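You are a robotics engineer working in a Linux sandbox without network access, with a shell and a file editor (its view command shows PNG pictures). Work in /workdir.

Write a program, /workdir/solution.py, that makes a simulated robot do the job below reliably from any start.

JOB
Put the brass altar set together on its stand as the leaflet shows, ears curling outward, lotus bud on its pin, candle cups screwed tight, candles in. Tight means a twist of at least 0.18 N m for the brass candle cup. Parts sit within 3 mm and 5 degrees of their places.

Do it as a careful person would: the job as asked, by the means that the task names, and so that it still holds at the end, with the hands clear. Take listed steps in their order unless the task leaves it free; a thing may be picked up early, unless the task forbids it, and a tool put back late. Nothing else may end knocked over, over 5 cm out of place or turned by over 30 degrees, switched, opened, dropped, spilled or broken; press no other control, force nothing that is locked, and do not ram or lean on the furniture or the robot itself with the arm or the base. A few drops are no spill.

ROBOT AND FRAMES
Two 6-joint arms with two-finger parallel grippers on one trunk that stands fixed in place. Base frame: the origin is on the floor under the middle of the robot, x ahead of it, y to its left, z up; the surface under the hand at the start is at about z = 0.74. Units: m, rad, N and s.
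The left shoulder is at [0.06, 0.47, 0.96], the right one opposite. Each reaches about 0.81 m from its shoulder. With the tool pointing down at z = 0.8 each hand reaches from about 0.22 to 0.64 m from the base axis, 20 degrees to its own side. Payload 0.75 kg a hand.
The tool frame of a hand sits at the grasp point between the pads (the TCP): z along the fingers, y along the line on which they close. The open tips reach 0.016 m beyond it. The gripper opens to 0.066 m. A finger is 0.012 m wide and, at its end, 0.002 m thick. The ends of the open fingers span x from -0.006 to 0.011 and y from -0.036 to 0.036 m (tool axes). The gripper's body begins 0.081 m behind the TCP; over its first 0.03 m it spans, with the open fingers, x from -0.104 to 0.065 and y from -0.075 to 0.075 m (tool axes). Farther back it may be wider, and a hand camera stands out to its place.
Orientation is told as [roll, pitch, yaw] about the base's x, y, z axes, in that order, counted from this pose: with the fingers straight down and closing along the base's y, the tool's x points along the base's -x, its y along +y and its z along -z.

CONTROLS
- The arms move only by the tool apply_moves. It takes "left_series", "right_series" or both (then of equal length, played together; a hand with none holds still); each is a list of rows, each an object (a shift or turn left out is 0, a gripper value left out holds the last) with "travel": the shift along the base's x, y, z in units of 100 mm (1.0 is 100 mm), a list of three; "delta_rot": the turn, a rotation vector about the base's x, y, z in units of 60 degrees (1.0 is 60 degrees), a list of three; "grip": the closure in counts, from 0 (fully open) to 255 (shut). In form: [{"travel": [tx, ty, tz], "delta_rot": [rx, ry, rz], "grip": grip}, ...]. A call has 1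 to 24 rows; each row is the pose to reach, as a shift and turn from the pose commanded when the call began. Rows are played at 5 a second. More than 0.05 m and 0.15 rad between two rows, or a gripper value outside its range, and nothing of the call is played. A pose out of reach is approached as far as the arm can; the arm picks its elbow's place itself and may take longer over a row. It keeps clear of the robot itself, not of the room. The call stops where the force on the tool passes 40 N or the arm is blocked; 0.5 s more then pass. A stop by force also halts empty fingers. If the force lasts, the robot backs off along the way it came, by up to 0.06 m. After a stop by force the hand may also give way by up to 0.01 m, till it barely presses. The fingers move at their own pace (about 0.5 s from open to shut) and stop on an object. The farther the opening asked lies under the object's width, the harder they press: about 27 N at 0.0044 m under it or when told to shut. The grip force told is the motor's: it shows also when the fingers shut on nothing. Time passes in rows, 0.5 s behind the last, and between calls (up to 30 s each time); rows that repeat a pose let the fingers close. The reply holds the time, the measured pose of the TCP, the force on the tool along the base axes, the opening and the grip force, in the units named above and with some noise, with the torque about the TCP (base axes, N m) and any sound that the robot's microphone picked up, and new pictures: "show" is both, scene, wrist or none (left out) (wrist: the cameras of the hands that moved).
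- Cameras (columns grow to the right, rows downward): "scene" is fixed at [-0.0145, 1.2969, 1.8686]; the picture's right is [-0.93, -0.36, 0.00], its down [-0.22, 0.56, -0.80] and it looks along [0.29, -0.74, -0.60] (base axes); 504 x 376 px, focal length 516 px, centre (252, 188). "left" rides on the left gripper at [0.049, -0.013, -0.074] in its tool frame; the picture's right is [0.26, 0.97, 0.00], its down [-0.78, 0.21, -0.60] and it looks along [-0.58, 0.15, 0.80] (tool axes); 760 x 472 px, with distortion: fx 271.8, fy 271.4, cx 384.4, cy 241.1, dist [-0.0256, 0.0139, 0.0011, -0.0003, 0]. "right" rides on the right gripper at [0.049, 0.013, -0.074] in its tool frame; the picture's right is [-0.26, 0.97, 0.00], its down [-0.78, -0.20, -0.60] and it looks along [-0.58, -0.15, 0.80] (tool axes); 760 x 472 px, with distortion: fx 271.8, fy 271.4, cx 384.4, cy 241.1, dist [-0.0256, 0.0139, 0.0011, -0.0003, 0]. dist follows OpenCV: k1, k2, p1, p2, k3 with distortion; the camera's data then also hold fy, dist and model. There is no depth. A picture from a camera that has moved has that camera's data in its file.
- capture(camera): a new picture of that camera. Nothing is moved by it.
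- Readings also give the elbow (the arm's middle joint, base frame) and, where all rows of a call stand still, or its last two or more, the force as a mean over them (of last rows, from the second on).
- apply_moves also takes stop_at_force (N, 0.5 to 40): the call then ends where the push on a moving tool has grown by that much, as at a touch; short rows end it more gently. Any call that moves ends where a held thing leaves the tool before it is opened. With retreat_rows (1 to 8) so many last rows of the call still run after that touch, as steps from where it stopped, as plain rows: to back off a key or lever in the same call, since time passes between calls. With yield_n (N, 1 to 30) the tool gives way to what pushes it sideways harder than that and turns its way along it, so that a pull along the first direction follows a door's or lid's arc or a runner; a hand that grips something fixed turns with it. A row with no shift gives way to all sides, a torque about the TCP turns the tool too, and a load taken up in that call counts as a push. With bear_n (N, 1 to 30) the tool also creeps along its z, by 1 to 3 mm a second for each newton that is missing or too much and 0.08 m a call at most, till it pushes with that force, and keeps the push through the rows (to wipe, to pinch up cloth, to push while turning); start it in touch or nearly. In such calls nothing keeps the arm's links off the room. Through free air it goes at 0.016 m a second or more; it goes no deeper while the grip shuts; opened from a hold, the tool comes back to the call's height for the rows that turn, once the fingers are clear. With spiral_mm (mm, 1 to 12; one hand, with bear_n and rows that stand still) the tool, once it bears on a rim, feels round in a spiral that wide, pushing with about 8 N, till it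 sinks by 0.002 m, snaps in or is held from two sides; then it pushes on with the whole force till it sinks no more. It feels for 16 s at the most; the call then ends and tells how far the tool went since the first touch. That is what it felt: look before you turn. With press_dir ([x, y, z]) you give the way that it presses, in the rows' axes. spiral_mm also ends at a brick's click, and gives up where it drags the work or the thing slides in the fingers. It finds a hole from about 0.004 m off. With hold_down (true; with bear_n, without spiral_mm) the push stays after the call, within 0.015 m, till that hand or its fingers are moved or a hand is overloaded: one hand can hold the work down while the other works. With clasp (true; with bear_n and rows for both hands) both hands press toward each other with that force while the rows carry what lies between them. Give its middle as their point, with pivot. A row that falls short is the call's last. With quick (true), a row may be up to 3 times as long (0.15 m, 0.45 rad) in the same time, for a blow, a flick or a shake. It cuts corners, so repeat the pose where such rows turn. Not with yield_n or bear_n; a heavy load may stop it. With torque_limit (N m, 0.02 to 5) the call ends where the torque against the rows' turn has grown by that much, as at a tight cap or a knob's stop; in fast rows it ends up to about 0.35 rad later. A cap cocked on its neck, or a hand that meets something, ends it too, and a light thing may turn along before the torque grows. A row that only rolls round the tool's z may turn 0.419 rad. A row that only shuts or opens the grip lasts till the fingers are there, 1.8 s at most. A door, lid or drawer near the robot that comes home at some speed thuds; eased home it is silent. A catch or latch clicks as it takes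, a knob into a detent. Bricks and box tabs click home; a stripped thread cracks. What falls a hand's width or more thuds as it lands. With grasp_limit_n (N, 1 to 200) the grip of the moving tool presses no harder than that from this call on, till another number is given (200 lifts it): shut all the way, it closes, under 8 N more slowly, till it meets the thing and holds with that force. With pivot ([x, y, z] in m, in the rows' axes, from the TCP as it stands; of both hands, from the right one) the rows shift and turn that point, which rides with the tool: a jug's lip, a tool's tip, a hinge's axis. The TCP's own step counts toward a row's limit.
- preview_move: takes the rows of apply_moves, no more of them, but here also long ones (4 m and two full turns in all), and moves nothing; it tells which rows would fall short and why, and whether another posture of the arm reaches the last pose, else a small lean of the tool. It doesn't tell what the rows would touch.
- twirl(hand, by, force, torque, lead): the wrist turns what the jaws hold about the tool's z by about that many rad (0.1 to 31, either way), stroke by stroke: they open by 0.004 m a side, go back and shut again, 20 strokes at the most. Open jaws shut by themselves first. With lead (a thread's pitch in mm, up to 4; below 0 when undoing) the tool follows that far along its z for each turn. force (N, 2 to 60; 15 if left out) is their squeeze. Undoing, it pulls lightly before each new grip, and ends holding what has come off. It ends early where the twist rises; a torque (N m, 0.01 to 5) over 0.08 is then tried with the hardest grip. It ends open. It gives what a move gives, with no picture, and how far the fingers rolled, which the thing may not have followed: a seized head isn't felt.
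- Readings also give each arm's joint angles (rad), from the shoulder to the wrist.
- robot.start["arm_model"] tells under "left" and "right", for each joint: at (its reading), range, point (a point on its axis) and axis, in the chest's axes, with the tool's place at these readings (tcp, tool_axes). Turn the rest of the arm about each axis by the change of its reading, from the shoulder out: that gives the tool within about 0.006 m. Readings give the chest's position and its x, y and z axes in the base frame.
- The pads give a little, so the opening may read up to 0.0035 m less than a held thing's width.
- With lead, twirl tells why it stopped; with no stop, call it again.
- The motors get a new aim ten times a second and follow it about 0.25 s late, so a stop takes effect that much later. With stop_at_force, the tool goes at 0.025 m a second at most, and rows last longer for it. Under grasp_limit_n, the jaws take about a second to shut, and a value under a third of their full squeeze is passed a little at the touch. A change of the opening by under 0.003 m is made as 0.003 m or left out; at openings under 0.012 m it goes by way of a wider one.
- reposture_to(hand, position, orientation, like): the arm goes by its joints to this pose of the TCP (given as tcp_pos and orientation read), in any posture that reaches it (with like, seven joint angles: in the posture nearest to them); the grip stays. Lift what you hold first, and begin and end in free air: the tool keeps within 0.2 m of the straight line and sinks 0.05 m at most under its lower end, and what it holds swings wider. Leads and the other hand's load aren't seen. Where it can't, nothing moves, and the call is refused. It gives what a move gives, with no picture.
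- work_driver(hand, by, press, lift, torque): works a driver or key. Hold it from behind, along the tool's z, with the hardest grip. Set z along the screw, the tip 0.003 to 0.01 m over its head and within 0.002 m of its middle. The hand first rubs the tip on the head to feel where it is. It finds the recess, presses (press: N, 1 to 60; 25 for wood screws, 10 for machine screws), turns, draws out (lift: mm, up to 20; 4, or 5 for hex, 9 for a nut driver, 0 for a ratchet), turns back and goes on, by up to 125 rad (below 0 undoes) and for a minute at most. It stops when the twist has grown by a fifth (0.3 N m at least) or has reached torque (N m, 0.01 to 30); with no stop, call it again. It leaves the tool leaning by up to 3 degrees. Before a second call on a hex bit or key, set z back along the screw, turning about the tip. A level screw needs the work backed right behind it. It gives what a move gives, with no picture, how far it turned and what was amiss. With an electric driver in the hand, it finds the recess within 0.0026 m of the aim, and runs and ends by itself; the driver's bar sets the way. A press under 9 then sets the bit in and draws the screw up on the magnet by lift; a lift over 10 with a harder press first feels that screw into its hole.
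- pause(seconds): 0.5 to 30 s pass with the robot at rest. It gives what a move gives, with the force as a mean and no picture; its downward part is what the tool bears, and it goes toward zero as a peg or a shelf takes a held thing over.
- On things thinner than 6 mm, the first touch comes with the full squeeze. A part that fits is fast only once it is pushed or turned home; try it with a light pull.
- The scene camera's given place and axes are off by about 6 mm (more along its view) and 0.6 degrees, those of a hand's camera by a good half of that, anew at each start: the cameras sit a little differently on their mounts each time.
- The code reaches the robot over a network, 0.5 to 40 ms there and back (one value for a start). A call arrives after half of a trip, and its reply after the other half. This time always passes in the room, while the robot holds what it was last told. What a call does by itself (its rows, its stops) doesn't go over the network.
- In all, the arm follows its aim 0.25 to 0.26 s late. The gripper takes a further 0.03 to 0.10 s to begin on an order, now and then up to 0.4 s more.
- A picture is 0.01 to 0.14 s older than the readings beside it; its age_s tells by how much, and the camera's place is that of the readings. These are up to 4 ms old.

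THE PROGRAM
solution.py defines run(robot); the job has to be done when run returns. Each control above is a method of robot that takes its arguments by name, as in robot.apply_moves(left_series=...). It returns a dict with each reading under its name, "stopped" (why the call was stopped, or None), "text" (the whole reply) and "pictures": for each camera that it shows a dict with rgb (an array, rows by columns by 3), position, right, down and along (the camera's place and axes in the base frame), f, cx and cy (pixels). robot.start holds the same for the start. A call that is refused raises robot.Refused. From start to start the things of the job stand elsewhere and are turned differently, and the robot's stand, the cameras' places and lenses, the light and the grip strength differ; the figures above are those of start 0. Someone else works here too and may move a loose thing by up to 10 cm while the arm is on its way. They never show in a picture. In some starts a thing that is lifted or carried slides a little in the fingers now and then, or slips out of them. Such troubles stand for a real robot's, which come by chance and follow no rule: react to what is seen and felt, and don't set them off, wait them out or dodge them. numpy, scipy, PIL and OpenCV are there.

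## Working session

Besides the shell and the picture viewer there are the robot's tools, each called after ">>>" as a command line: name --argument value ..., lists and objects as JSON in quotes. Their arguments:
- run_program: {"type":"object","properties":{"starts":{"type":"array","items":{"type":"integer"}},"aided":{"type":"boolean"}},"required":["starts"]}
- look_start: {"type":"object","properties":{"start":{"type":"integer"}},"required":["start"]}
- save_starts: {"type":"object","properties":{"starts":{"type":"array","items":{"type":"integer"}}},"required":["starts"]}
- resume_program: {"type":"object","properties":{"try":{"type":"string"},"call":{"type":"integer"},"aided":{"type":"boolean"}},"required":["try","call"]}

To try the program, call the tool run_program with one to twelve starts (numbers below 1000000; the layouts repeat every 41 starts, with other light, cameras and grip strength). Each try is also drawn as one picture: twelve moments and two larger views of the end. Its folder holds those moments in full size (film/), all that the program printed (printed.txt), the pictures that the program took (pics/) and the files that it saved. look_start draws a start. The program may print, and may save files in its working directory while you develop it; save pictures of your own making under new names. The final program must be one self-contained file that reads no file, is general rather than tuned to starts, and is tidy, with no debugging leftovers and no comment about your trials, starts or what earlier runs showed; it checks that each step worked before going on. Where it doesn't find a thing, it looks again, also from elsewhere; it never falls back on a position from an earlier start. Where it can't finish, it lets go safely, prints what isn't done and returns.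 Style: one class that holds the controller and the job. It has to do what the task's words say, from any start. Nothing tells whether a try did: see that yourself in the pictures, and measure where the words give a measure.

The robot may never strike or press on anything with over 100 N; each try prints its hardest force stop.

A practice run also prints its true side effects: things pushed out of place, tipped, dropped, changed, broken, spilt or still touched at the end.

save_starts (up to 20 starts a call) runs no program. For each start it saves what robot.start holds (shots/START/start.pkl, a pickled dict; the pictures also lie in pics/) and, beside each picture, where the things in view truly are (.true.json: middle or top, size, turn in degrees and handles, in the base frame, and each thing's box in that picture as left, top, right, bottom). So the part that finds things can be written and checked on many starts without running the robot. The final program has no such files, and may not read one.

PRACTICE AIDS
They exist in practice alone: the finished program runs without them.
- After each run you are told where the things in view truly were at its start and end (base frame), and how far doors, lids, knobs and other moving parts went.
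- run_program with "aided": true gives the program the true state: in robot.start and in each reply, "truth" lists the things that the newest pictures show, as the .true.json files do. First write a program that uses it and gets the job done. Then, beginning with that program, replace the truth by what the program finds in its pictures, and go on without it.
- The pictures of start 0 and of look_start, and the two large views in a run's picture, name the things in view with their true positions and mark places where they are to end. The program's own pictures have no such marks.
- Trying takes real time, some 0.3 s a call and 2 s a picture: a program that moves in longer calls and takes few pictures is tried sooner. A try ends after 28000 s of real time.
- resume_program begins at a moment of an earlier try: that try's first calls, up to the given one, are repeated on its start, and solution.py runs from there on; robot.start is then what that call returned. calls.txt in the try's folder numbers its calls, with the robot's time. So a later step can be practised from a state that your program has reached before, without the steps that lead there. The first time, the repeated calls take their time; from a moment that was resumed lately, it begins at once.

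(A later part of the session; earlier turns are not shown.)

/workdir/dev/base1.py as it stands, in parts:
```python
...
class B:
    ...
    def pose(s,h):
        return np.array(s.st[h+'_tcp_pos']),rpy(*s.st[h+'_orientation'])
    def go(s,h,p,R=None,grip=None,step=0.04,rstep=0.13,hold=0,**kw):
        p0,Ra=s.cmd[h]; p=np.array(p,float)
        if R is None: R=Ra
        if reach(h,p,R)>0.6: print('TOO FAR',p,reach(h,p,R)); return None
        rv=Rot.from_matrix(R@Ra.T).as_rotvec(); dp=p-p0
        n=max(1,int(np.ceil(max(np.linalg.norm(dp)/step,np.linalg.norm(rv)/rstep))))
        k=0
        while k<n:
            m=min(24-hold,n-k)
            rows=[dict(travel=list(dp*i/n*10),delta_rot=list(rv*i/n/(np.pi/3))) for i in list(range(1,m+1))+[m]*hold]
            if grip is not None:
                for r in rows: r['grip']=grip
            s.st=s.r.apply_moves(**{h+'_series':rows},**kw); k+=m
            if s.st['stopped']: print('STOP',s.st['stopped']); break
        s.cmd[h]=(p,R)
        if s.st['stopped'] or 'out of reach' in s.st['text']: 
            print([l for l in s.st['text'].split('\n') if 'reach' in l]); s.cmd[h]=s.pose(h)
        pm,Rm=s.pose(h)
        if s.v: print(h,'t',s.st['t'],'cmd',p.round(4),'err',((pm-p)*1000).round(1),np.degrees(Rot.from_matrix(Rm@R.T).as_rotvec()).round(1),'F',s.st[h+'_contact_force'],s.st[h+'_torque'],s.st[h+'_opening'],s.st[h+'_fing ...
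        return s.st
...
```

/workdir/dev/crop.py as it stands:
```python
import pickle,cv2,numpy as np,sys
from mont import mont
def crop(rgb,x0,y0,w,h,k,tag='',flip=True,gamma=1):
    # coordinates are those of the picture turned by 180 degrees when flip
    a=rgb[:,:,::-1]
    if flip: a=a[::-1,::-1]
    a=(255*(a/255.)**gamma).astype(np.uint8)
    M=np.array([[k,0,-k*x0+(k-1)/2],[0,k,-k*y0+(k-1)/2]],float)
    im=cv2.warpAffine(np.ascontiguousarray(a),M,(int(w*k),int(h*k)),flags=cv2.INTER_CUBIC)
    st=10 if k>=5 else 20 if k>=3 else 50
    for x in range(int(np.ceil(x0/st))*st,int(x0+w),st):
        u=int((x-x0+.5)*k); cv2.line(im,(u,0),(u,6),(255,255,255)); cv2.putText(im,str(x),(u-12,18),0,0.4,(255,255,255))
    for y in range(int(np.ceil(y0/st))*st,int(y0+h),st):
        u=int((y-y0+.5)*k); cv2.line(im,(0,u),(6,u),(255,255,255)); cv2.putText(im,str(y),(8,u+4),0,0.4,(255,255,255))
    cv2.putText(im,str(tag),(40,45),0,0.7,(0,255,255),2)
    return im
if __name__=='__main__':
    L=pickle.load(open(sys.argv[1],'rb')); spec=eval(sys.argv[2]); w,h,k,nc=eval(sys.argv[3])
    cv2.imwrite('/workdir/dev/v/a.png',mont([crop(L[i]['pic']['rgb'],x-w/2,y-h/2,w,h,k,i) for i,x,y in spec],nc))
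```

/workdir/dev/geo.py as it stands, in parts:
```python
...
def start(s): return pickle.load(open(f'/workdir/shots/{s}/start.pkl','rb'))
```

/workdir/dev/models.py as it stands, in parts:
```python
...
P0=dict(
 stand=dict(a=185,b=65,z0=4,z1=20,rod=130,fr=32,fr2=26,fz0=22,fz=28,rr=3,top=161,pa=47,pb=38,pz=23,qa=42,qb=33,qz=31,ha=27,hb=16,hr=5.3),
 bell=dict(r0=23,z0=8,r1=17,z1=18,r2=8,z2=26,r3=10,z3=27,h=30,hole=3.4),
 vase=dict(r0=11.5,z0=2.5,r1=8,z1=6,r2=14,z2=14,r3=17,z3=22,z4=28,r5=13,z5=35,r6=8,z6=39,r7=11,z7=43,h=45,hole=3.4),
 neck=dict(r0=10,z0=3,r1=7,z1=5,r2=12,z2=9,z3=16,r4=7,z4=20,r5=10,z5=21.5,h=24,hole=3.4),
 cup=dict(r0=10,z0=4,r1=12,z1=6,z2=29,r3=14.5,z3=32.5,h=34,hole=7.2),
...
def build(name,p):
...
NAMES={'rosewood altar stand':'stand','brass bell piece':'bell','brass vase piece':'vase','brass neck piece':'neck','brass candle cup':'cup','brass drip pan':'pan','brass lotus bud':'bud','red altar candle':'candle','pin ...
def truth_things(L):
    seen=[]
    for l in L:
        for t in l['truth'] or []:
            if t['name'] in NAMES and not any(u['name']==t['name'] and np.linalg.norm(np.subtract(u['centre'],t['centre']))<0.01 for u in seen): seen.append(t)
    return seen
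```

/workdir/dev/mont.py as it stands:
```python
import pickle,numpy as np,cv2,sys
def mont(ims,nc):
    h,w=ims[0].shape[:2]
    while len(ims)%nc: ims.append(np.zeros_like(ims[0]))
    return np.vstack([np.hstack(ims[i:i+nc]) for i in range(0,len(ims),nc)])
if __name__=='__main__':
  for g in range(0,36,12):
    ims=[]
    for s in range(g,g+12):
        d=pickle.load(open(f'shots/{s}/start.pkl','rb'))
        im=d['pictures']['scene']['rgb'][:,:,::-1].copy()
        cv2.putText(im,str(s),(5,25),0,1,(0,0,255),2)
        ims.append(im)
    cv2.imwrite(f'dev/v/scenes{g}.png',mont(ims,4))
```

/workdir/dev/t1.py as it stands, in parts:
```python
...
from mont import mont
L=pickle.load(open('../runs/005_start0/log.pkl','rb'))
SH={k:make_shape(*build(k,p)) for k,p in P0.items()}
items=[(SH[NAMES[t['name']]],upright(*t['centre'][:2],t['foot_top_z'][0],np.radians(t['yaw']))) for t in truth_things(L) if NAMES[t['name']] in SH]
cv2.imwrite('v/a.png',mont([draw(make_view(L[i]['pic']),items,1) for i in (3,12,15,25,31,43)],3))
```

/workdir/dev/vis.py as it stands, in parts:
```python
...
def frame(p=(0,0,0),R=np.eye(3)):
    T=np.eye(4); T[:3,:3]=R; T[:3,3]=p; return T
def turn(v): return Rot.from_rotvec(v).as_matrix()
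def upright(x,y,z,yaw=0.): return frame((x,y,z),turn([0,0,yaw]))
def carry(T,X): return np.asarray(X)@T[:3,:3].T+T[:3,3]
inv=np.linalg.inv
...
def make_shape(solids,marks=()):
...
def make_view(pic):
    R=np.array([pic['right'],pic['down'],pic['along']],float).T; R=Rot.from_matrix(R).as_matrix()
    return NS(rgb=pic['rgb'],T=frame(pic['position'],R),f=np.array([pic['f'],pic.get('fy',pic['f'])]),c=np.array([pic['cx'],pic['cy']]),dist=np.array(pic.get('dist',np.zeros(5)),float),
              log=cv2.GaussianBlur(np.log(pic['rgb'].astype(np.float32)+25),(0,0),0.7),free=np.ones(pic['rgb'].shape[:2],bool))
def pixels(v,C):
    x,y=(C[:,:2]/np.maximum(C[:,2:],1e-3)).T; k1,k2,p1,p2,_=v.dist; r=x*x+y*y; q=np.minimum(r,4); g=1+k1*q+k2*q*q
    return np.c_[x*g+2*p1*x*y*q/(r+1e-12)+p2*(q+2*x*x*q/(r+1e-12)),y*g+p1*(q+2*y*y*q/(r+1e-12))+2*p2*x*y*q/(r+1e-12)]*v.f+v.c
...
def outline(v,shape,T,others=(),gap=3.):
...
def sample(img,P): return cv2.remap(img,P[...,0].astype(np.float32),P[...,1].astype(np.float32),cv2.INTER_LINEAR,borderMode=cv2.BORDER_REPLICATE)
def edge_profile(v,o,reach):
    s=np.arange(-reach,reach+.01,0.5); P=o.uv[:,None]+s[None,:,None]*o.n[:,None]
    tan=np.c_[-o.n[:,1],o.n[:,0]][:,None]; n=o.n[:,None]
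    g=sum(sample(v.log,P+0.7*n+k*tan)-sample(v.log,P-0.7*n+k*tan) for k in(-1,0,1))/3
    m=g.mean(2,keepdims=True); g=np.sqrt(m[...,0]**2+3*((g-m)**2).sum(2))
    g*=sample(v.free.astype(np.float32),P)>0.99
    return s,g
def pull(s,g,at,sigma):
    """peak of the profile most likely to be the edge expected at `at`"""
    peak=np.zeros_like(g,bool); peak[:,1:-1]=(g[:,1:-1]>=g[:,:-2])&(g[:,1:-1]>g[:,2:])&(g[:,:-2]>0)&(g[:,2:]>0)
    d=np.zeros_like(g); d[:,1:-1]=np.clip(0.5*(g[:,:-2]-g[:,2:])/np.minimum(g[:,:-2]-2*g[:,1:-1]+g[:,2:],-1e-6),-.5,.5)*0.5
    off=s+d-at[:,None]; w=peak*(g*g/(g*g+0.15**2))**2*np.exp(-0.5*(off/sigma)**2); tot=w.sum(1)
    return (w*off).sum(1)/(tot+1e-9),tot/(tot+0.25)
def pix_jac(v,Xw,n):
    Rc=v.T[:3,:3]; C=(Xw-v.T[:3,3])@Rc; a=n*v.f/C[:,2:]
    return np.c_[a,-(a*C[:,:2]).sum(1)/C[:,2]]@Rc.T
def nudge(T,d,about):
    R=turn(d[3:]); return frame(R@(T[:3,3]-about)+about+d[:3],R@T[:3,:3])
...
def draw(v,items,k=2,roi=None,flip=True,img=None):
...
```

View /workdir/dev/v/a.png

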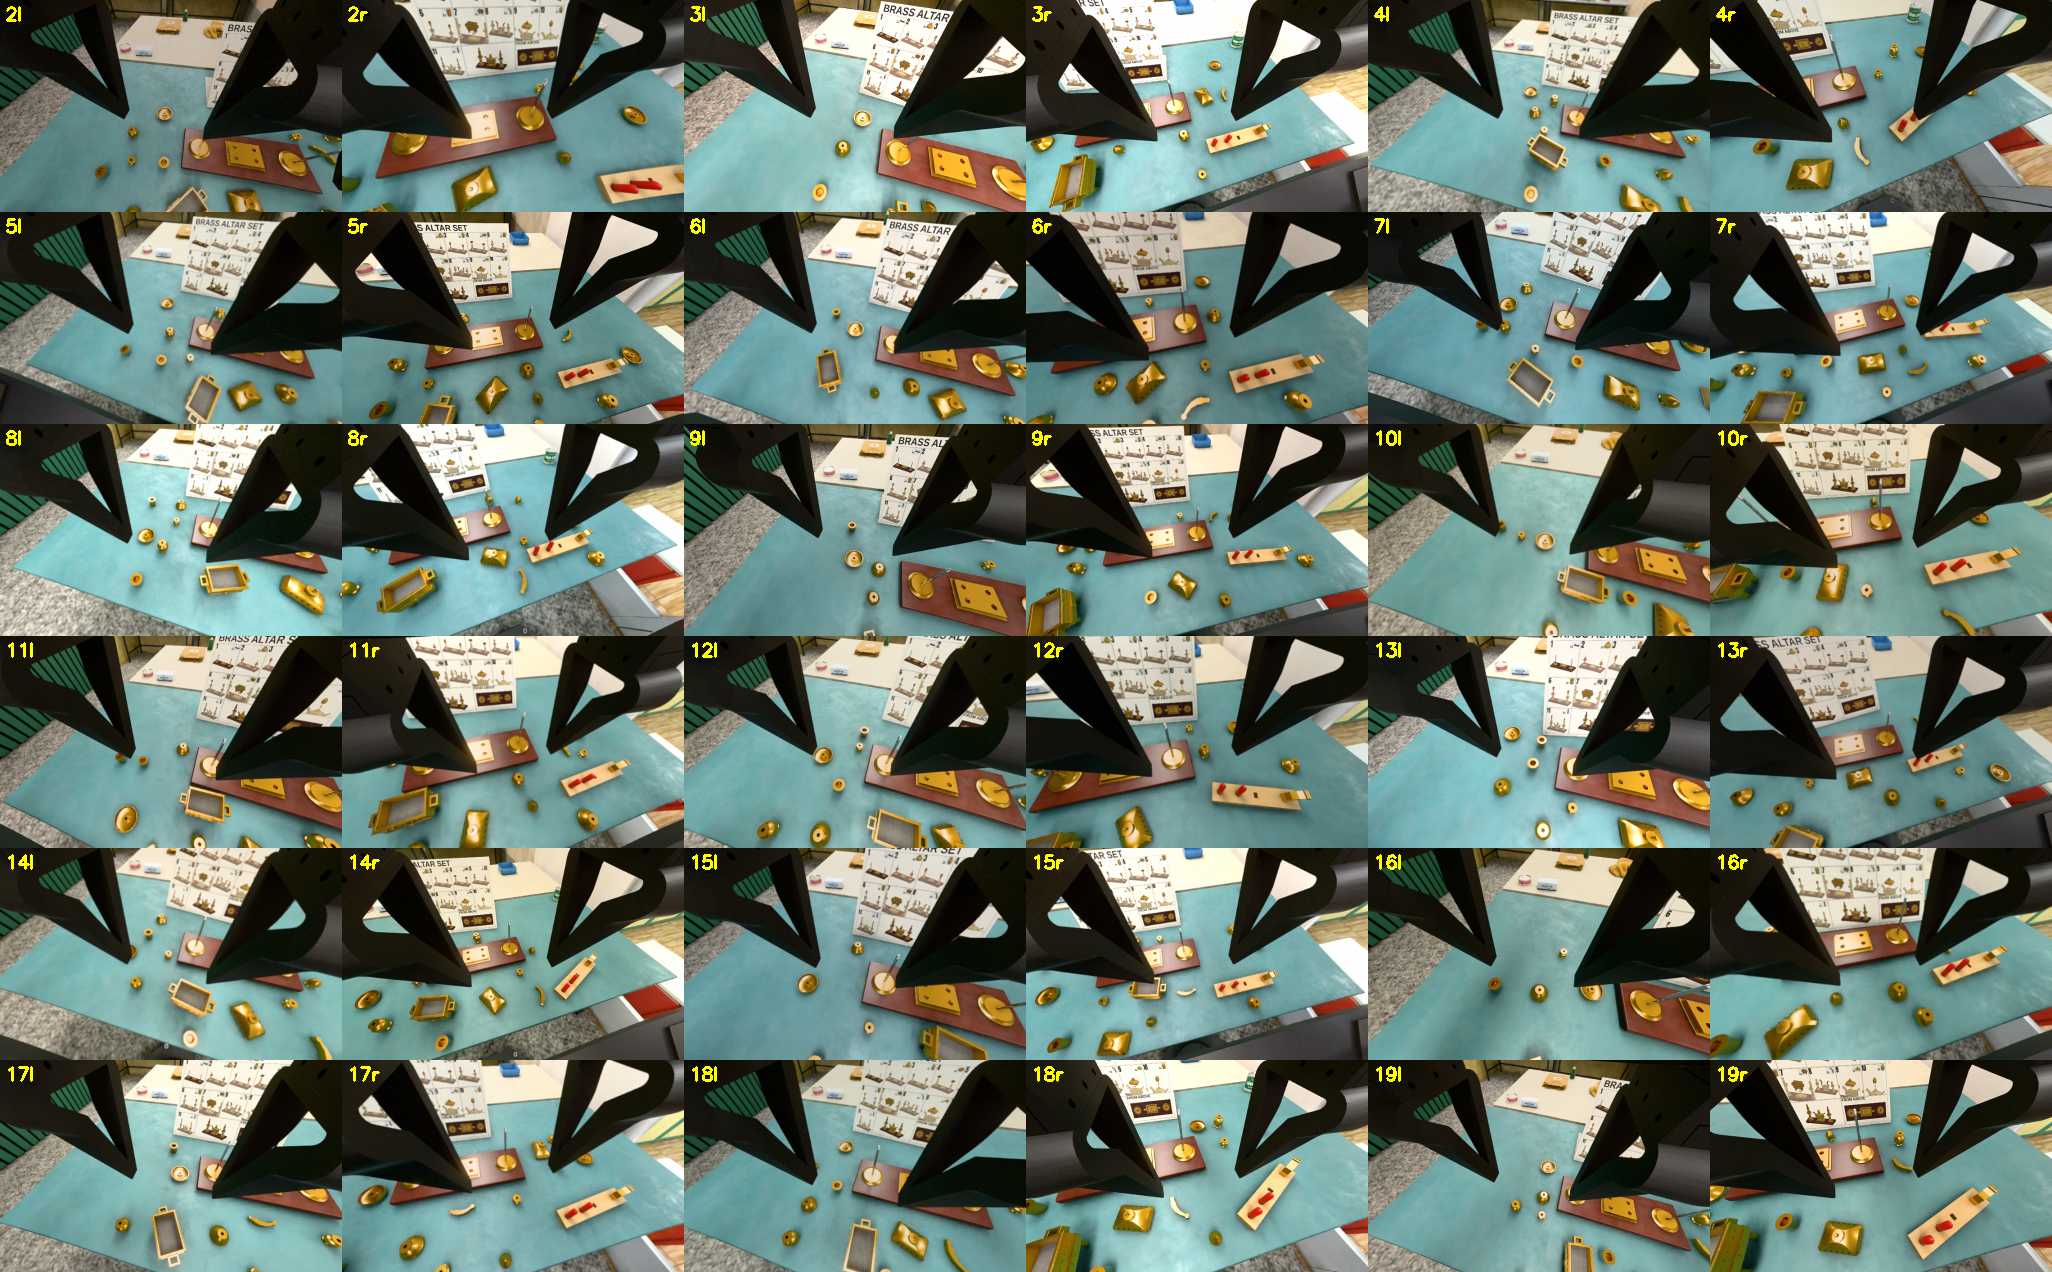

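```bash
cd /workdir/dev; cat > calib.py <<'E'
from models import *
import pickle,sys,json,os,itertools
from mont import mont
R0=np.diag([-1.,1,-1])
def tool(st,h): return frame(st[h+'_tcp_pos'],Rot.from_euler('xyz',st[h+'_orientation']).as_matrix()@R0)
def teal(v):
    l=v.log; return np.clip(((l[...,2]-l[...,0])+0.15)/0.3,0,1)
def load(path,opening=0.066):
    L=pickle.load(open(path,'rb')); views=[]
    for i,l in enumerate(L):
        if l['cam']=='scene' or abs(l['last'][l['cam']+'_opening']-opening)>0.002: continue
        v=make_view(l['pic']); v.i=i; v.h=l['cam']; v.tool=tool(l['last'],v.h); v.T0=v.T.copy(); v.st=l['last']; v.tag=l['tag']; views.append(v)
    for h in('left','right'):
        vs=[v for v in views if v.h==h]
        if not vs: continue
        m=np.percentile([v.rgb[...,1] for v in vs],75,axis=0)<105
        m=cv2.dilate(cv2.morphologyEx(m.astype(np.uint8),cv2.MORPH_OPEN,np.ones((3,3))),np.ones((9,9)))
        for v in vs: v.free=m==0
    return L,views
def coarse(v,items):
    t=cv2.GaussianBlur(teal(v),(0,0),1.5); t[~v.free]=0.5
    for rng,st,off in((7,1.0,4),(1.5,0.5,2)):
        X=[];N=[]
        for i,(S,T) in enumerate(items):
            o=outline(v,S,T,items[:i]+items[i+1:],gap=6); X.append(carry(T,o.X[o.limb])); N.append(o.n[o.limb])
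        X=np.vstack(X);N=np.vstack(N); best=(-1e9,None)
        if len(X)<10: return
        g=np.radians(np.arange(-rng,rng+.01,st))
        for r in itertools.product(g,g,g):
            T=nudge(v.T,np.r_[0,0,0,r],v.tool[:3,3]); uv=pixels(v,carry(inv(T),X))
            s=(sample(t,(uv+off*N)[None])-sample(t,(uv-off*N)[None])).sum()
            if s>best[0]: best=(s,T)
        v.T=best[1]
def fit(views,things,P,free,sigmas,fixobj=False,psig=3.):
    keys=[(n,k) for n in free for k in P[n]]; nv=len(views); no=len(things); n=6*nv+6*no+len(keys)
    Pin={a:dict(b) for a,b in P.items()}
    for sg in sigmas:
        SH={k:make_shape(*build(k,p)) for k,p in P.items()}; dV={}
        for a,k in keys:
            q=dict(P[a]); q[k]+=0.01; s,m=build(a,q); dV[a,k]=(np.vstack(list(s)+list(m))/1000-SH[a].V)/0.01
        items=[(SH[t.kind],t.T) for t in things]; obs=[]
        for a,v in enumerate(views):
            for b,t in enumerate(things):
                if np.linalg.norm(t.T[:3,3]-v.T[:3,3])>0.45: continue
                o=outline(v,*items[b],items[:b]+items[b+1:],gap=2.5)
                if len(o.X)<6: continue
                s,g=edge_profile(v,o,np.ceil(3*sg)); Xw=carry(t.T,o.X); J=pix_jac(v,Xw,o.n); S=SH[t.kind]
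                cols=list(range(6*a,6*a+6))+list(range(6*nv+6*b,6*nv+6*b+6)); Jl=[-J,-np.cross(Xw-v.tool[:3,3],J),J,np.cross(Xw-t.T[:3,3],J)]
                for c,key in enumerate(keys):
                    if key[0]==t.kind:
                        d=dV[key]; d=d[S.E[o.e,0]]*(1-o.t[:,None])+d[S.E[o.e,1]]*o.t[:,None]
                        Jl.append(((d@t.T[:3,:3].T)*J).sum(1)[:,None]); cols.append(6*nv+6*no+c)
                obs.append((s,g,np.hstack(Jl),np.array(cols),a))
        x=np.zeros(n); w0=np.zeros(n); m0=np.zeros(n)
        for a,v in enumerate(views):
            w0[6*a:6*a+6]=[1/.006]*3+[1/.08]*3; D=v.T@inv(v.T0)
            m0[6*a:6*a+6]=-np.r_[carry(D,v.tool[:3,3])-v.tool[:3,3],Rot.from_matrix(D[:3,:3]).as_rotvec()]
        for b,t in enumerate(things):
            i=6*nv+6*b; w0[i:i+6]=t.w; m0[i:i+6]=np.r_[t.T0[:3,3]-t.T[:3,3],Rot.from_matrix(t.T0[:3,:3]@t.T[:3,:3].T).as_rotvec()]
        for c,(a,k) in enumerate(keys): i=6*nv+6*no+c; w0[i]=100 if k in FIX.get(a,()) else 1/psig*3; m0[i]=Pin[a][k]-P[a][k]
        for it in range(4):
            H=np.diag(w0**2); r=w0**2*(m0-x); q=np.zeros((nv,2))
            for s,g,J,c,a in obs:
                d,w=pull(s,g,J@x[c],sg); q[a]+=[(w*(abs(d)<1)).sum(),len(w)]; w=w/(sg*sg*2)
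                H[np.ix_(c,c)]+=J.T@(J*w[:,None]); r[c]+=J.T@(w*d)
            x+=np.linalg.solve(H,r)
        for a,v in enumerate(views): v.T=nudge(v.T,x[6*a:6*a+6],v.tool[:3,3]); v.q=q[a]
        for b,t in enumerate(things): t.T=nudge(t.T,x[6*nv+6*b:6*nv+6*b+6],t.T[:3,3])
        for c,(a,k) in enumerate(keys): P[a][k]+=x[6*nv+6*no+c]
        print(sg,(q[:,0].sum()/q[:,1].sum()).round(3),end='; ',flush=True)
    print()
FIX=dict(stand=('a','b','top'),bell=('h',),vase=('h',),neck=('h',),cup=('h',),pan=(),bud=('h',),candle=('h',),holder=('a','h'),pot=('h',),lid=('h',))
def things_of(L,P):
    out=[]
    for t in truth_things(L):
        k=NAMES[t['name']]
        if k in P and k!='ear':
            T=upright(*t['centre'][:2],t['foot_top_z'][0],np.radians(t['yaw'])); out.append(NS(kind=k,T=T,T0=T.copy(),w=np.array([1/.0002]*2+[1/.0001]+[1/.0005]*2+[1/.003])))
    return out
def errs(v):
    D=v.T@inv(v.T0); return (carry(D,v.tool[:3,3])-v.tool[:3,3])*1000,np.degrees(Rot.from_matrix(D[:3,:3]).as_rotvec())
def showP(P,names):
    for a in names: print(' '+a+'=dict('+','.join(f'{k}={v:.1f}' for k,v in P[a].items())+'),')
if __name__=='__main__':
    L,views=load('../runs/005_start0/log.pkl'); P=P0
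    P['stand'].update(rod=135,fr=33,pa=50,qa=45); P['holder'].update(s0=12,s1=68)
    things=things_of(L,P); SH={k:make_shape(*build(k,p)) for k,p in P.items()}
    for v in views: coarse(v,[(SH[t.kind],t.T) for t in things])
    fit(views,things,P,[],[5,4]); fit(views,things,P,['stand','holder'],[5,4,4,3,3]); fit(views,things,P,list(P),[3,2,2,1.5,1.5,1,1])
    showP(P,P)
    for v in views: p,r=errs(v); print(v.i,v.h[0],v.tag,v.q.round(),p.round(1),r.round(1),'tool',(r@v.tool[:3,:3]).round(1),np.round(v.st[v.h+'_joint angles'],2)[[0,1,3,4,5,6]])
    pickle.dump((views,things,P),open('cal0.pkl','wb'))
E
time python3 calib.py
```

```text
5 0.287; 4 0.349; 
5 0.352; 4 0.426; 4 0.431; 3 0.48; 3 0.491; 
3 0.534; 2 0.585; 2 0.59; 1.5 0.583; 1.5 0.585; 1 0.556; 1 0.556; 
 stand=dict(a=185.0,b=65.0,z0=7.8,z1=22.8,rod=136.0,fr=34.3,fr2=26.7,fz0=28.5,fz=34.9,rr=0.0,top=161.0,pa=51.6,pb=38.4,pz=27.2,qa=46.2,qb=32.5,qz=37.4,ha=28.3,hb=16.3,hr=5.8),
 bell=dict(r0=22.5,z0=9.1,r1=16.7,z1=17.5,r2=7.3,z2=27.3,r3=11.0,z3=29.9,h=30.0,hole=3.2),
 vase=dict(r0=11.5,z0=1.4,r1=9.1,z1=5.4,r2=14.3,z2=14.6,r3=16.1,z3=22.2,z4=28.7,r5=13.1,z5=34.2,r6=7.6,z6=39.1,r7=10.9,z7=44.5,h=45.0,hole=3.2),
 neck=dict(r0=9.7,z0=1.7,r1=7.1,z1=4.9,r2=11.4,z2=7.7,z3=15.2,r4=5.9,z4=21.0,r5=10.4,z5=22.8,h=24.0,hole=3.0),
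 cup=dict(r0=9.7,z0=4.0,r1=11.5,z1=1.9,z2=32.1,r3=15.4,z3=33.8,h=34.0,hole=8.0),
 pan=dict(r0=10.0,r1=27.6,z1=5.8,z2=14.2,ri=27.6,zf=8.0,rh=9.2,h=15.0,hole=3.1),
 bud=dict(r0=10.6,z0=0.1,r1=7.4,z1=3.4,r2=12.3,z2=8.5,r3=12.8,z3=16.3,r4=10.9,z4=24.6,r5=5.3,z5=31.7,h=37.0),
 candle=dict(r=6.5,z1=56.2,r2=3.1,z2=62.1,h=63.0),
 holder=dict(a=100.0,b=21.9,h=20.0,s0=12.3,s1=67.4,sa=4.2,sb=7.9,c0=-38.0,c1=-82.0),
0 l cup [128. 231.] [ 1.8  0.1 -2.8] [-1.3 -1.3  4.4] tool [ 0.9 -1.6 -4.4] [ 0.24  0.35  2.    0.02  0.79 -0.02]
1 l cup [126. 264.] [ 7.9  6.  -3.7] [-2.9  2.2  4.7] tool [ 1.1  1.3 -5.7] [ 0.23  0.18  2.42  0.18  0.12 -0.19]
2 l cup [ 66. 278.] [-5.3  5.8 10.4] [-2.  -6.   1.6] tool [-0.3 -6.3 -1.6] [ 0.23  0.17  2.46  0.41  0.04 -0.42]
3 l bell [ 660. 1088.] [ 4.3  2.5 -2.6] [-1.2  2.7  8.2] tool [ 2.6  1.3 -8.2] [ 0.69  0.43  1.89  0.    0.8  -0.01]
4 l bell [612. 968.] [ 8.6  6.1 -1.7] [-2.2  3.7  8.1] tool [ 0.3  1.4 -9.1] [ 0.69  0.27  2.32  0.05  0.12 -0.05]
5 l bell [102. 875.] [-0.5 -6.  -3.8] [ -2.5 -11.    6.6] tool [ -8.3 -10.   -0.9] [ 0.69  0.24  2.53 -0.01 -0.44  0.01]
6 l pan [236. 505.] [ 8.5  5.2 -1.5] [-0.4  6.3  8.8] tool [-1.   6.1 -8.9] [ 0.46  0.88  1.11 -0.1   0.88  0.33]
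7 l pan [171. 514.] [4.9 7.6 0.9] [1.2 4.1 6.6] tool [-3.6  4.3 -5.4] [ 0.48  0.81  1.41 -0.36  0.46  0.59]
8 l pan [103. 494.] [-10.8   7.1   5. ] [ 3.6 -8.2  0.6] tool [-4.  -7.4  3. ] [ 0.52  0.73  1.62 -1.42  0.25  1.65]
9 l neck [413. 831.] [ 4.2  2.5 -2.6] [-1.4  2.2  7.5] tool [ 2.3  0.9 -7.5] [ 0.61  0.74  1.33  0.    1.05 -0.01]
10 l neck [205. 864.] [8.7 4.8 1.5] [4.7 5.9 3.5] tool [-1.8  7.5 -3. ] [ 0.62  0.53  1.88  0.01  0.31 -0.02]
11 l neck [128. 909.] [12.4 -8.4 -2.6] [-4.  -0.6  6.9] tool [-2.7 -2.9 -6.9] [ 0.62  0.48  2.11 -0.04 -0.22  0.03]
12 l pot [ 730. 1191.] [ 2.9  6.7 -3.9] [-1.9  2.9  5.9] tool [ 3.4  0.3 -5.9] [ 0.92  0.78  1.    0.    1.34 -0.  ]
13 l pot [568. 940.] [ 8.3  5.9 -2.2] [-2.2  4.5  7. ] tool [ 1.6  0.9 -8.4] [ 0.92  0.49  1.69  0.01  0.54 -0.02]
14 l pot [511. 902.] [10.   7.4 -0.6] [-2.5  5.2  6.3] tool [-0.4  1.2 -8.4] [ 0.92  0.41  1.97  0.02 -0.01 -0.02]
15 l stand [ 651. 1052.] [ 4.3  6.1 -1.7] [-3.4  3.7  5.4] tool [ 3.9  0.7 -6.3] [ 0.69  0.71  0.88  0.    1.36 -0.  ]
16 l stand [ 588. 1047.] [ 8.2  7.2 -1.7] [-4.   4.7  5.7] tool [ 3.2  1.1 -7.7] [ 0.69  0.58  1.23  0.    0.9  -0.  ]
17 l stand [265. 487.] [13.7  5.7 -0.4] [-4.2  5.6  6.2] tool [ 0.6  1.7 -9.1] [ 0.69  0.5   1.5  -0.    0.36  0.  ]
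18 l stand [435. 807.] [12.  14.  -3.7] [-5.3  4.7  5.3] tool [ 1.4  0.2 -8.7] [ 0.69  0.36  1.74 -0.    0.27 -0.  ]
19 r bell [195. 286.] [-0.9  0.   0.3] [-0.6 -1.5 -1. ] tool [ 0.4 -1.5  1. ] [-0.1   0.86  1.08  0.01  1.2  -0.01]
20 r bell [177. 288.] [-3.4  0.8  5.5] [-0.3 -2.7  0.8] tool [-0.3 -2.7 -0.8] [-0.1   0.61  1.69  0.05  0.44 -0.05]
21 r bell [138. 206.] [-5.  -1.1  6.3] [-0.9 -2.   0.7] tool [ 0.2 -2.1 -1. ] [-0.11  0.54  1.89  0.36  0.05 -0.38]
22 r ear_s [449. 669.] [-1.8  2.1  2.6] [-0.  -2.6 -0.3] tool [ 0.1 -2.6  0.3] [ 0.04  0.18  2.1  -0.    0.84  0.01]
23 r ear_s [309. 488.] [-3.3  3.2  5. ] [ 0.3 -2.6  0. ] tool [-0.2 -2.6  0.1] [ 0.04 -0.02  2.49 -0.02  0.22  0.04]
24 r ear_s [204. 295.] [-5.6  4.   7.9] [ 0.3 -2.3 -0.1] tool [-0.1 -2.3  0.3] [ 0.03 -0.07  2.71  0.01 -0.3   0.  ]
25 r candle [530. 931.] [-3.1  5.4  1.9] [ 0.7 -2.6 -0.3] tool [ 0.4 -2.6  0.3] [ 0.42  0.31  1.89 -0.    0.91  0.01]
26 r candle [560. 878.] [-4.5  5.5  4.8] [ 1.  -2.4 -0.1] tool [ 0.1 -2.6  0.1] [ 0.41  0.1   2.32  0.    0.27 -0.  ]
27 r candle [611. 991.] [-6.8  5.8  5.8] [ 1.3 -2.3  0.2] tool [-0.3 -2.6  0.1] [ 0.41  0.06  2.54 -0.   -0.26  0.01]
28 r ear_l [333. 575.] [-2.3  2.9  2.5] [ 1.1 -2.6 -0.3] tool [-0.1 -2.8  0.3] [0.38 0.67 1.45 0.   0.99 0.  ]
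29 r ear_l [266. 469.] [-2.6  2.3  5. ] [ 1.6 -2.1  0.5] tool [-0.9 -2.5 -0.2] [ 0.37  0.48  1.95  0.02  0.27 -0.02]
30 r ear_l [388. 678.] [-4.5  2.1  5.4] [ 1.3 -2.3  0.8] tool [-0.9 -2.6 -0.3] [ 0.37  0.44  2.18 -0.02 -0.27  0.02]
31 r bud [ 636. 1046.] [-4.2  4.9  2.5] [ 1.5 -2.  -0.4] tool [ 1.  -2.3  0.4] [ 0.71  0.57  1.55  0.01  1.   -0.34]
32 r bud [579. 980.] [-3.   2.7  4. ] [ 0.8 -2.  -1. ] tool [ 1.6 -1.7  0.5] [ 0.63  0.39  1.94  0.32  0.52 -0.66]
33 r lid [601. 967.] [-6.3  8.3  2.7] [ 1.8 -1.7 -0.5] tool [ 0.4 -2.4  0.5] [0.95 0.76 1.15 0.   1.21 0.  ]
34 r lid [414. 793.] [-5.7  6.4  5.4] [ 2.1 -1.1 -0.2] tool [-0.2 -2.3  0.4] [ 0.94  0.51  1.75  0.    0.44 -0.  ]
35 r lid [493. 948.] [-4.6  3.7  6.5] [ 2.4 -0.6 -0.2] tool [-0.6 -2.3  0.7] [ 0.95  0.44  1.96  0.09  0.03 -0.09]
36 r pot [622. 940.] [-7.2  8.5  3.9] [ 2.  -1.7 -0.7] tool [ 0.6 -2.6  0.6] [ 1.03  0.82  0.93  0.    1.11 -0.01]
37 r pot [541. 877.] [-7.1  7.   5.4] [ 2.4 -1.3 -0.3] tool [ 0.1 -2.7  0.3] [ 1.02  0.7   1.31  0.01  0.62 -0.01]
38 r pot [558. 973.] [-8.7  5.9  6.6] [ 2.4 -1.1 -0.2] tool [-0.1 -2.7  0.3] [ 1.02  0.61  1.56  0.03  0.19 -0.04]
39 r plate [ 769. 1196.] [-6.8  3.7  4.2] [ 2.2 -2.8 -0.2] tool [-0.5 -3.5  0.4] [ 0.78  0.73  0.88 -0.05  1.35  0.26]
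40 r plate [522. 846.] [-7.   6.8  7.2] [ 1.5 -2.3 -0.1] tool [-0.1 -2.7  0.2] [ 0.78  0.79  0.83 -0.12  1.1   0.28]
41 r plate [ 796. 1340.] [-7.3  6.4  5. ] [ 2.2 -2.   0.2] tool [-0.9 -2.9  0.2] [ 0.81  0.61  1.37 -0.19  0.73  0.4 ]
42 r stand [709. 984.] [-1.9  1.9  5.2] [ 1.8 -1.8 -0.5] tool [-0.5 -2.5  0.5] [0.58 0.65 0.97 0.   1.51 0.  ]
43 r stand [576. 967.] [-6.1  1.4  4.3] [ 2.  -2.9 -0.1] tool [-0.1 -3.5  0.1] [ 0.57  0.42  1.5  -0.    0.8   0.  ]
44 r stand [226. 384.] [-8.1 -1.1  4.4] [ 2.7 -3.1  0.7] tool [-0.9 -4.1 -0.1] [ 0.58  0.37  1.72 -0.02  0.28  0.02]
45 r stand [409. 669.] [-7.8 -1.9  3.9] [ 2.7 -2.9  1. ] tool [-1.2 -3.9 -0.2] [ 0.58  0.22  1.94 -0.03  0.2   0.03]
46 r grip [319. 524.] [-10.3   0.1  -5.6] [ 0.2 -3.3 -2.1] tool [ 3.9 -0.3 -0.6] [ 0.47 -0.12  1.99  0.75  1.05 -1.4 ]
47 r grip [320. 524.] [-9.7 -0.6 -7.3] [ 0.4 -3.4 -2. ] tool [ 3.8 -0.5 -0.7] [ 0.47 -0.12  1.99  0.75  1.05 -1.4 ]
48 r grip [320. 523.] [-10.2  -1.   -7.4] [ 0.4 -3.5 -1.9] tool [ 3.9 -0.5 -0.8] [ 0.47 -0.12  1.99  0.75  1.05 -1.4 ]
50 r grip [317. 525.] [-10.3  -0.1  -6.2] [ 0.3 -3.3 -2.1] tool [ 3.9 -0.3 -0.6] [ 0.47 -0.12  1.99  0.75  1.05 -1.4 ]
real	0m25.274s
user	0m31.842s
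sys	0m0.503s
```

```bash
cd /workdir/dev; cat > t2.py <<'E'
from calib import *
from scipy.optimize import least_squares
views,things,P=pickle.load(open('cal0.pkl','rb'))
AM=pickle.load(open('../shots/0/start.pkl','rb'))['arm_model']
J=[0,1,3,4,5,6]
def fk(h,q):
    m=AM[h]; T=frame((0,0,.96)); pts=[];axs=[]
    for i,j in enumerate(J):
        p=np.array(m['point'][j]); a=np.array(m['axis'][j]);a/=np.linalg.norm(a); pts.append(carry(T,p)); axs.append(T[:3,:3]@a)
        R=turn(a*(q[i]-m['at'][j])); T=T@frame(p-R@p,R)
    return T@frame(m['tcp'],Rot.from_matrix(np.array(m['tool_axes']).T).as_matrix()),np.array(pts),np.array(axs)
def gtor(h,q):
    T,p,a=fk(h,q); c=[(p[1]+p[2])/2,p[3],carry(T,[-0.01,0,-.11])]; ms=[.8,.9,.8]; dep=[1,2,5]
    return np.array([sum(m*9.81*np.cross(x-p[i],[0,0,-1])@a[i] for x,m,d in zip(c,ms,dep) if d>=i) for i in range(6)])
for h in('left','right'):
    vs=[v for v in views if v.h==h and v.q[0]/v.q[1]>0.5]
    for v in vs: v.qq=np.array(v.st[h+'_joint angles'])[J]; v.g=gtor(h,v.qq)
    print('fk check',np.abs([fk(h,v.qq)[0][:3,3]-v.tool[:3,3] for v in vs]).max())
    for mode in(0,1,2):
        def res(x,full=False):
            out=[]
            for v in vs:
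                dq=x[:6]+(x[12:18]*v.g if mode>=1 else 0)+(x[18:24]*np.tanh(v.g/0.03) if mode>=2 else 0)
                Tt=fk(h,v.qq+dq)[0]@inv(fk(h,v.qq)[0])@v.tool
                C=Tt@inv(v.tool)@v.T0@frame(x[6:9],turn(x[9:12]))
                out.append(np.r_[(v.T[:3,3]-C[:3,3])*1000,np.degrees(Rot.from_matrix(v.T[:3,:3]@C[:3,:3].T).as_rotvec())*3])
            if full: return np.array(out)/[1,1,1,3,3,3]
            return np.r_[np.ravel(out),x[:6]/.1,x[6:9]/.004,x[9:12]/.006,x[12:]/.05]
        x=least_squares(res,np.zeros(24),loss='soft_l1').x; r=res(x,True)
        print(h,mode,'dq',np.degrees(x[:6]).round(2),'cam',(x[6:9]*1000).round(1),np.degrees(x[9:12]).round(2),'k',np.degrees(x[12:18]).round(2),'b',np.degrees(x[18:]).round(2),'\n   rms',r.std(0).round(2),'med',np.median(abs(r),0).round(2))
    for v,e in zip(vs,r): print('  ',v.i,e.round(1),v.g.round(2)) if abs(e[:3]).max()>2 else 0
E
python3 t2.py
```

```text
fk check 0.0006445184346343669
left 0 dq [-1.83 -0.68  0.27  3.53  1.39  3.77] cam [ 0.  -1.   8.1] [ 0.17 -0.42 -0.27] k [0. 0. 0. 0. 0. 0.] b [0. 0. 0. 0. 0. 0.] 
   rms [2.2  2.84 1.86 0.71 1.05 1.08] med [1.52 1.78 1.45 0.35 0.39 0.3 ]
left 1 dq [-1.91 -1.72  0.35  3.56  1.15  3.72] cam [-0.4 -2.3  9.9] [ 0.17 -0.45 -0.28] k [ 0.    0.08  0.03  0.18  1.29 -0.02] b [0. 0. 0. 0. 0. 0.] 
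   rms [2.28 2.75 1.71 0.8  0.9  1.09] med [1.71 1.55 1.08 0.38 0.33 0.29]
left 2 dq [-2.   -1.39  0.27  3.81  0.92  3.61] cam [-1.1 -2.4  9.6] [ 0.16 -0.45 -0.26] k [-0.    0.09  0.03  0.06  1.23 -0.01] b [ 0.   -0.34  0.07  2.96  0.28 -0.38] 
   rms [2.3  2.84 1.7  0.7  0.88 0.98] med [1.7  1.57 1.01 0.38 0.26 0.3 ]
   0 [-2.3 -3.3 -2.1  1.4 -2.5 -3.2] [ 0.    6.27  3.02 -0.01  0.08  0.  ]
   3 [ 2.1 -2.   0.6  0.9  0.3  0.2] [ 0.    6.79  3.1  -0.    0.09  0.  ]
   12 [-1.8  2.9 -2.2  0.  -1.  -0.4] [ 0.    9.35  4.11 -0.    0.09 -0.  ]
   14 [-5.6  0.3  0.5  0.   0.1 -0.6] [ 0.    6.98  3.4  -0.    0.55  0.  ]
   16 [ 2.1  1.2  0.3 -0.5  0.3 -0.2] [ 0.    8.8   4.36 -0.    0.36 -0.  ]
   17 [ 1.6 -5.1  1.5 -0.   0.6  0.4] [ 0.    8.34  4.28  0.    0.55 -0.  ]
   18 [ 0.6  5.4 -3.9 -1.3 -0.2 -0.7] [ 0.    7.43  4.12 -0.    0.55 -0.  ]
fk check 0.0008419577922327282
right 0 dq [ 0.67 -1.89  2.4  -0.3  -2.98  1.  ] cam [ 0.7 -3.3  1.6] [-0.24 -0.07 -0.05] k [0. 0. 0. 0. 0. 0.] b [0. 0. 0. 0. 0. 0.] 
   rms [2.63 3.59 2.28 0.33 0.82 0.44] med [1.69 2.9  1.41 0.17 0.34 0.17]
right 1 dq [ 0.69 -2.22  1.64 -0.29 -3.05  1.02] cam [ 0.7 -3.4  2.1] [-0.24 -0.06 -0.04] k [-0.    0.02  0.25 -0.01  0.43 -0.13] b [0. 0. 0. 0. 0. 0.] 
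   rms [2.28 3.64 2.05 0.36 0.86 0.43] med [1.26 2.72 1.31 0.2  0.42 0.16]
right 2 dq [ 0.68 -1.74  1.3  -0.28 -2.67  1.06] cam [ 0.6 -3.5  1.5] [-0.02 -0.11 -0.08] k [ 0.    0.02  0.27 -0.43  0.45 -0.08] b [-0.   -0.42  0.32 -0.11 -0.68 -7.14] 
   rms [2.43 3.61 2.04 0.35 0.79 0.43] med [1.26 2.78 1.26 0.17 0.43 0.15]
   19 [-0.9 -5.8 -1.7  0.1  1.1 -0.9] [ 0.    9.41  3.92 -0.01  0.08  0.  ]
   20 [-3.4 -6.7 -0.5 -0.  -0.   0.8] [ 0.    7.97  3.44 -0.01  0.35  0.  ]
   21 [-3.4 -6.4 -0.9 -0.2  0.4  1.3] [ 0.    7.43  3.18 -0.01  0.46  0.  ]
   22 [ 1.8 -2.2  3.5  0.1  0.3 -0.1] [ 0.    5.54  3.25  0.    0.1  -0.  ]
   23 [ 0.3 -1.6  3.5 -0.1  0.2  0. ] [0.   4.03 2.93 0.   0.38 0.  ]
   24 [-1.4 -0.4  4.  -0.2  0.6 -0.3] [0.   3.35 2.55 0.   0.56 0.  ]
   25 [ 1.5  2.4  1.8 -0.2  0.1 -0.1] [ 0.    6.47  3.43  0.    0.1  -0.  ]
   26 [ 0.6  2.4  2.3 -0.2  0.1 -0.1] [ 0.    4.95  3.1  -0.    0.38  0.  ]
   27 [-0.9  2.3  0.2 -0.3  0.1 -0. ] [0.   4.28 2.71 0.   0.56 0.  ]
   28 [ 0.4 -3.  -0.3  0.4  0.1 -0.1] [ 0.    8.42  3.62 -0.    0.1   0.  ]
   29 [ 1.4 -4.  -0.6  0.4  0.4  0.6] [ 0.    7.    3.05 -0.    0.37  0.  ]
   30 [ 0.2 -4.5 -3.9 -0.2  0.1  0.5] [ 0.    6.37  2.62 -0.    0.56  0.  ]
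   32 [ 1.   2.7  1.3 -0.2  0.5 -0.4] [ 0.    6.77  3.29 -0.1   0.24  0.  ]
   33 [-1.3  4.7  0.4 -0.2  0.1 -0.2] [0.   9.14 3.98 0.   0.1  0.  ]
   34 [ 0.9  4.2  0.5 -0.1  0.4 -0.1] [0.   7.63 3.54 0.   0.37 0.  ]
   35 [ 2.1  2.4 -0.2  0.1  0.8 -0.1] [ 0.    7.06  3.29 -0.    0.52  0.  ]
   36 [-2.2  4.1 -0.4 -0.  -0.4 -0.4] [ 0.    9.68  4.33 -0.    0.27  0.  ]
   37 [-0.5  3.8 -0.7  0.2 -0.2 -0.1] [ 0.    9.07  4.13 -0.    0.41  0.  ]
   38 [-1.1  4.  -1.4  0.1 -0.2 -0.1] [ 0.    8.51  3.94 -0.    0.55  0.  ]
   39 [-3.8 -2.8  0.3  0.7 -0.8 -0. ] [ 0.    9.35  4.32  0.06  0.2  -0.  ]
   40 [-3.2  0.3  1.9 -0.2 -0.5 -0.2] [ 0.    9.72  4.47  0.1   0.35 -0.  ]
   42 [ 2.  -4.1  4.2  0.7  0.5 -0.2] [0.   8.93 4.21 0.   0.09 0.  ]
   43 [-0.9 -3.5  0.3  0.5 -0.9  0.2] [ 0.    7.87  4.25  0.    0.37 -0.  ]
   44 [-0.7 -6.3 -3.2  1.  -1.3  0.6] [0.   7.49 4.13 0.   0.55 0.  ]
   45 [ 0.3 -6.8 -2.6  1.  -1.1  0.9] [0.   6.53 3.98 0.   0.55 0.  ]
   46 [-6.2  1.  -0.5 -0.1 -1.7 -0.2] [ 0.    4.67  4.16 -0.45  0.07  0.  ]
   47 [-5.5  0.2 -2.5  0.1 -1.8  0. ] [ 0.    4.67  4.16 -0.45  0.07  0.  ]
   48 [-6.  -0.2 -2.7  0.2 -1.8  0.1] [ 0.    4.67  4.16 -0.45  0.07  0.  ]
   50 [-6.3  0.7 -1.3  0.  -1.7 -0.1] [ 0.    4.67  4.16 -0.45  0.07  0.  ]
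```

```bash
cd /workdir/dev; cat > t3.py <<'E'
from calib import *
views,things,P=pickle.load(open(sys.argv[1],'rb'))
SH={k:make_shape(*build(k,p)) for k,p in P.items()}; items=[(SH[t.kind],t.T) for t in things]
V={v.i:v for v in views}; spec=eval(sys.argv[2]); w,h,k,nc=eval(sys.argv[3])
ims=[]
for i,x,y in spec:
    im=draw(V[i],items,k,(759-x-w//2,471-y-h//2,w,h)); cv2.putText(im,str(i),(5,25),0,.8,(0,255,255),2); ims.append(im)
cv2.imwrite('v/a.png',mont(ims,nc))
E
python3 t3.py cal0.pkl "[(41,470,330),(43,300,330),(14,280,300),(31,450,160)]" "(560,290,1.8,2)"
```

```text
(no output)
```

View /workdir/dev/v/a.png

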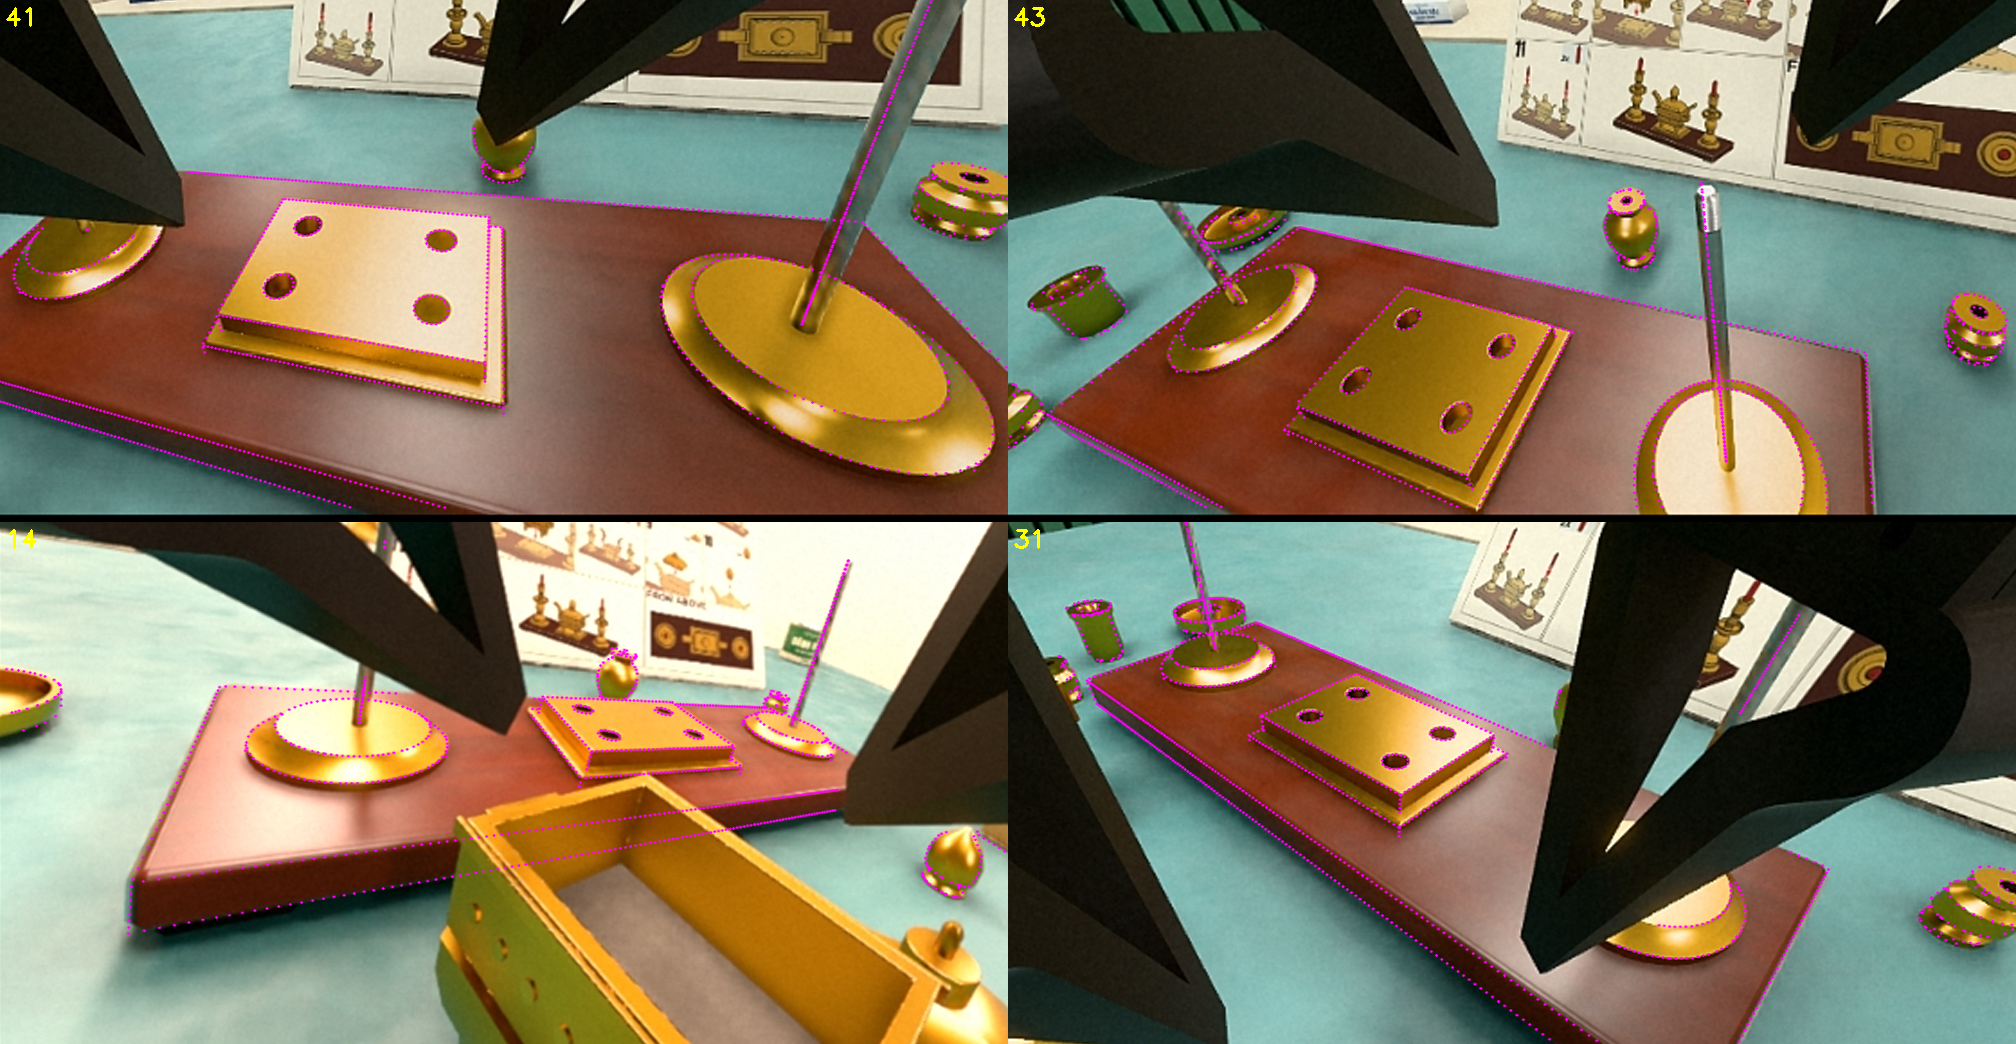

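```bash
cd /workdir/dev; python3 crop.py ../runs/005_start0/log.pkl "[(12,360,370),(35,270,340),(37,390,370),(46,400,390),(33,400,390),(12,490,330),(28,400,370),(23,410,370),(29,390,350)]" "(220,190,3,3)"
```

```text
(no output)
```

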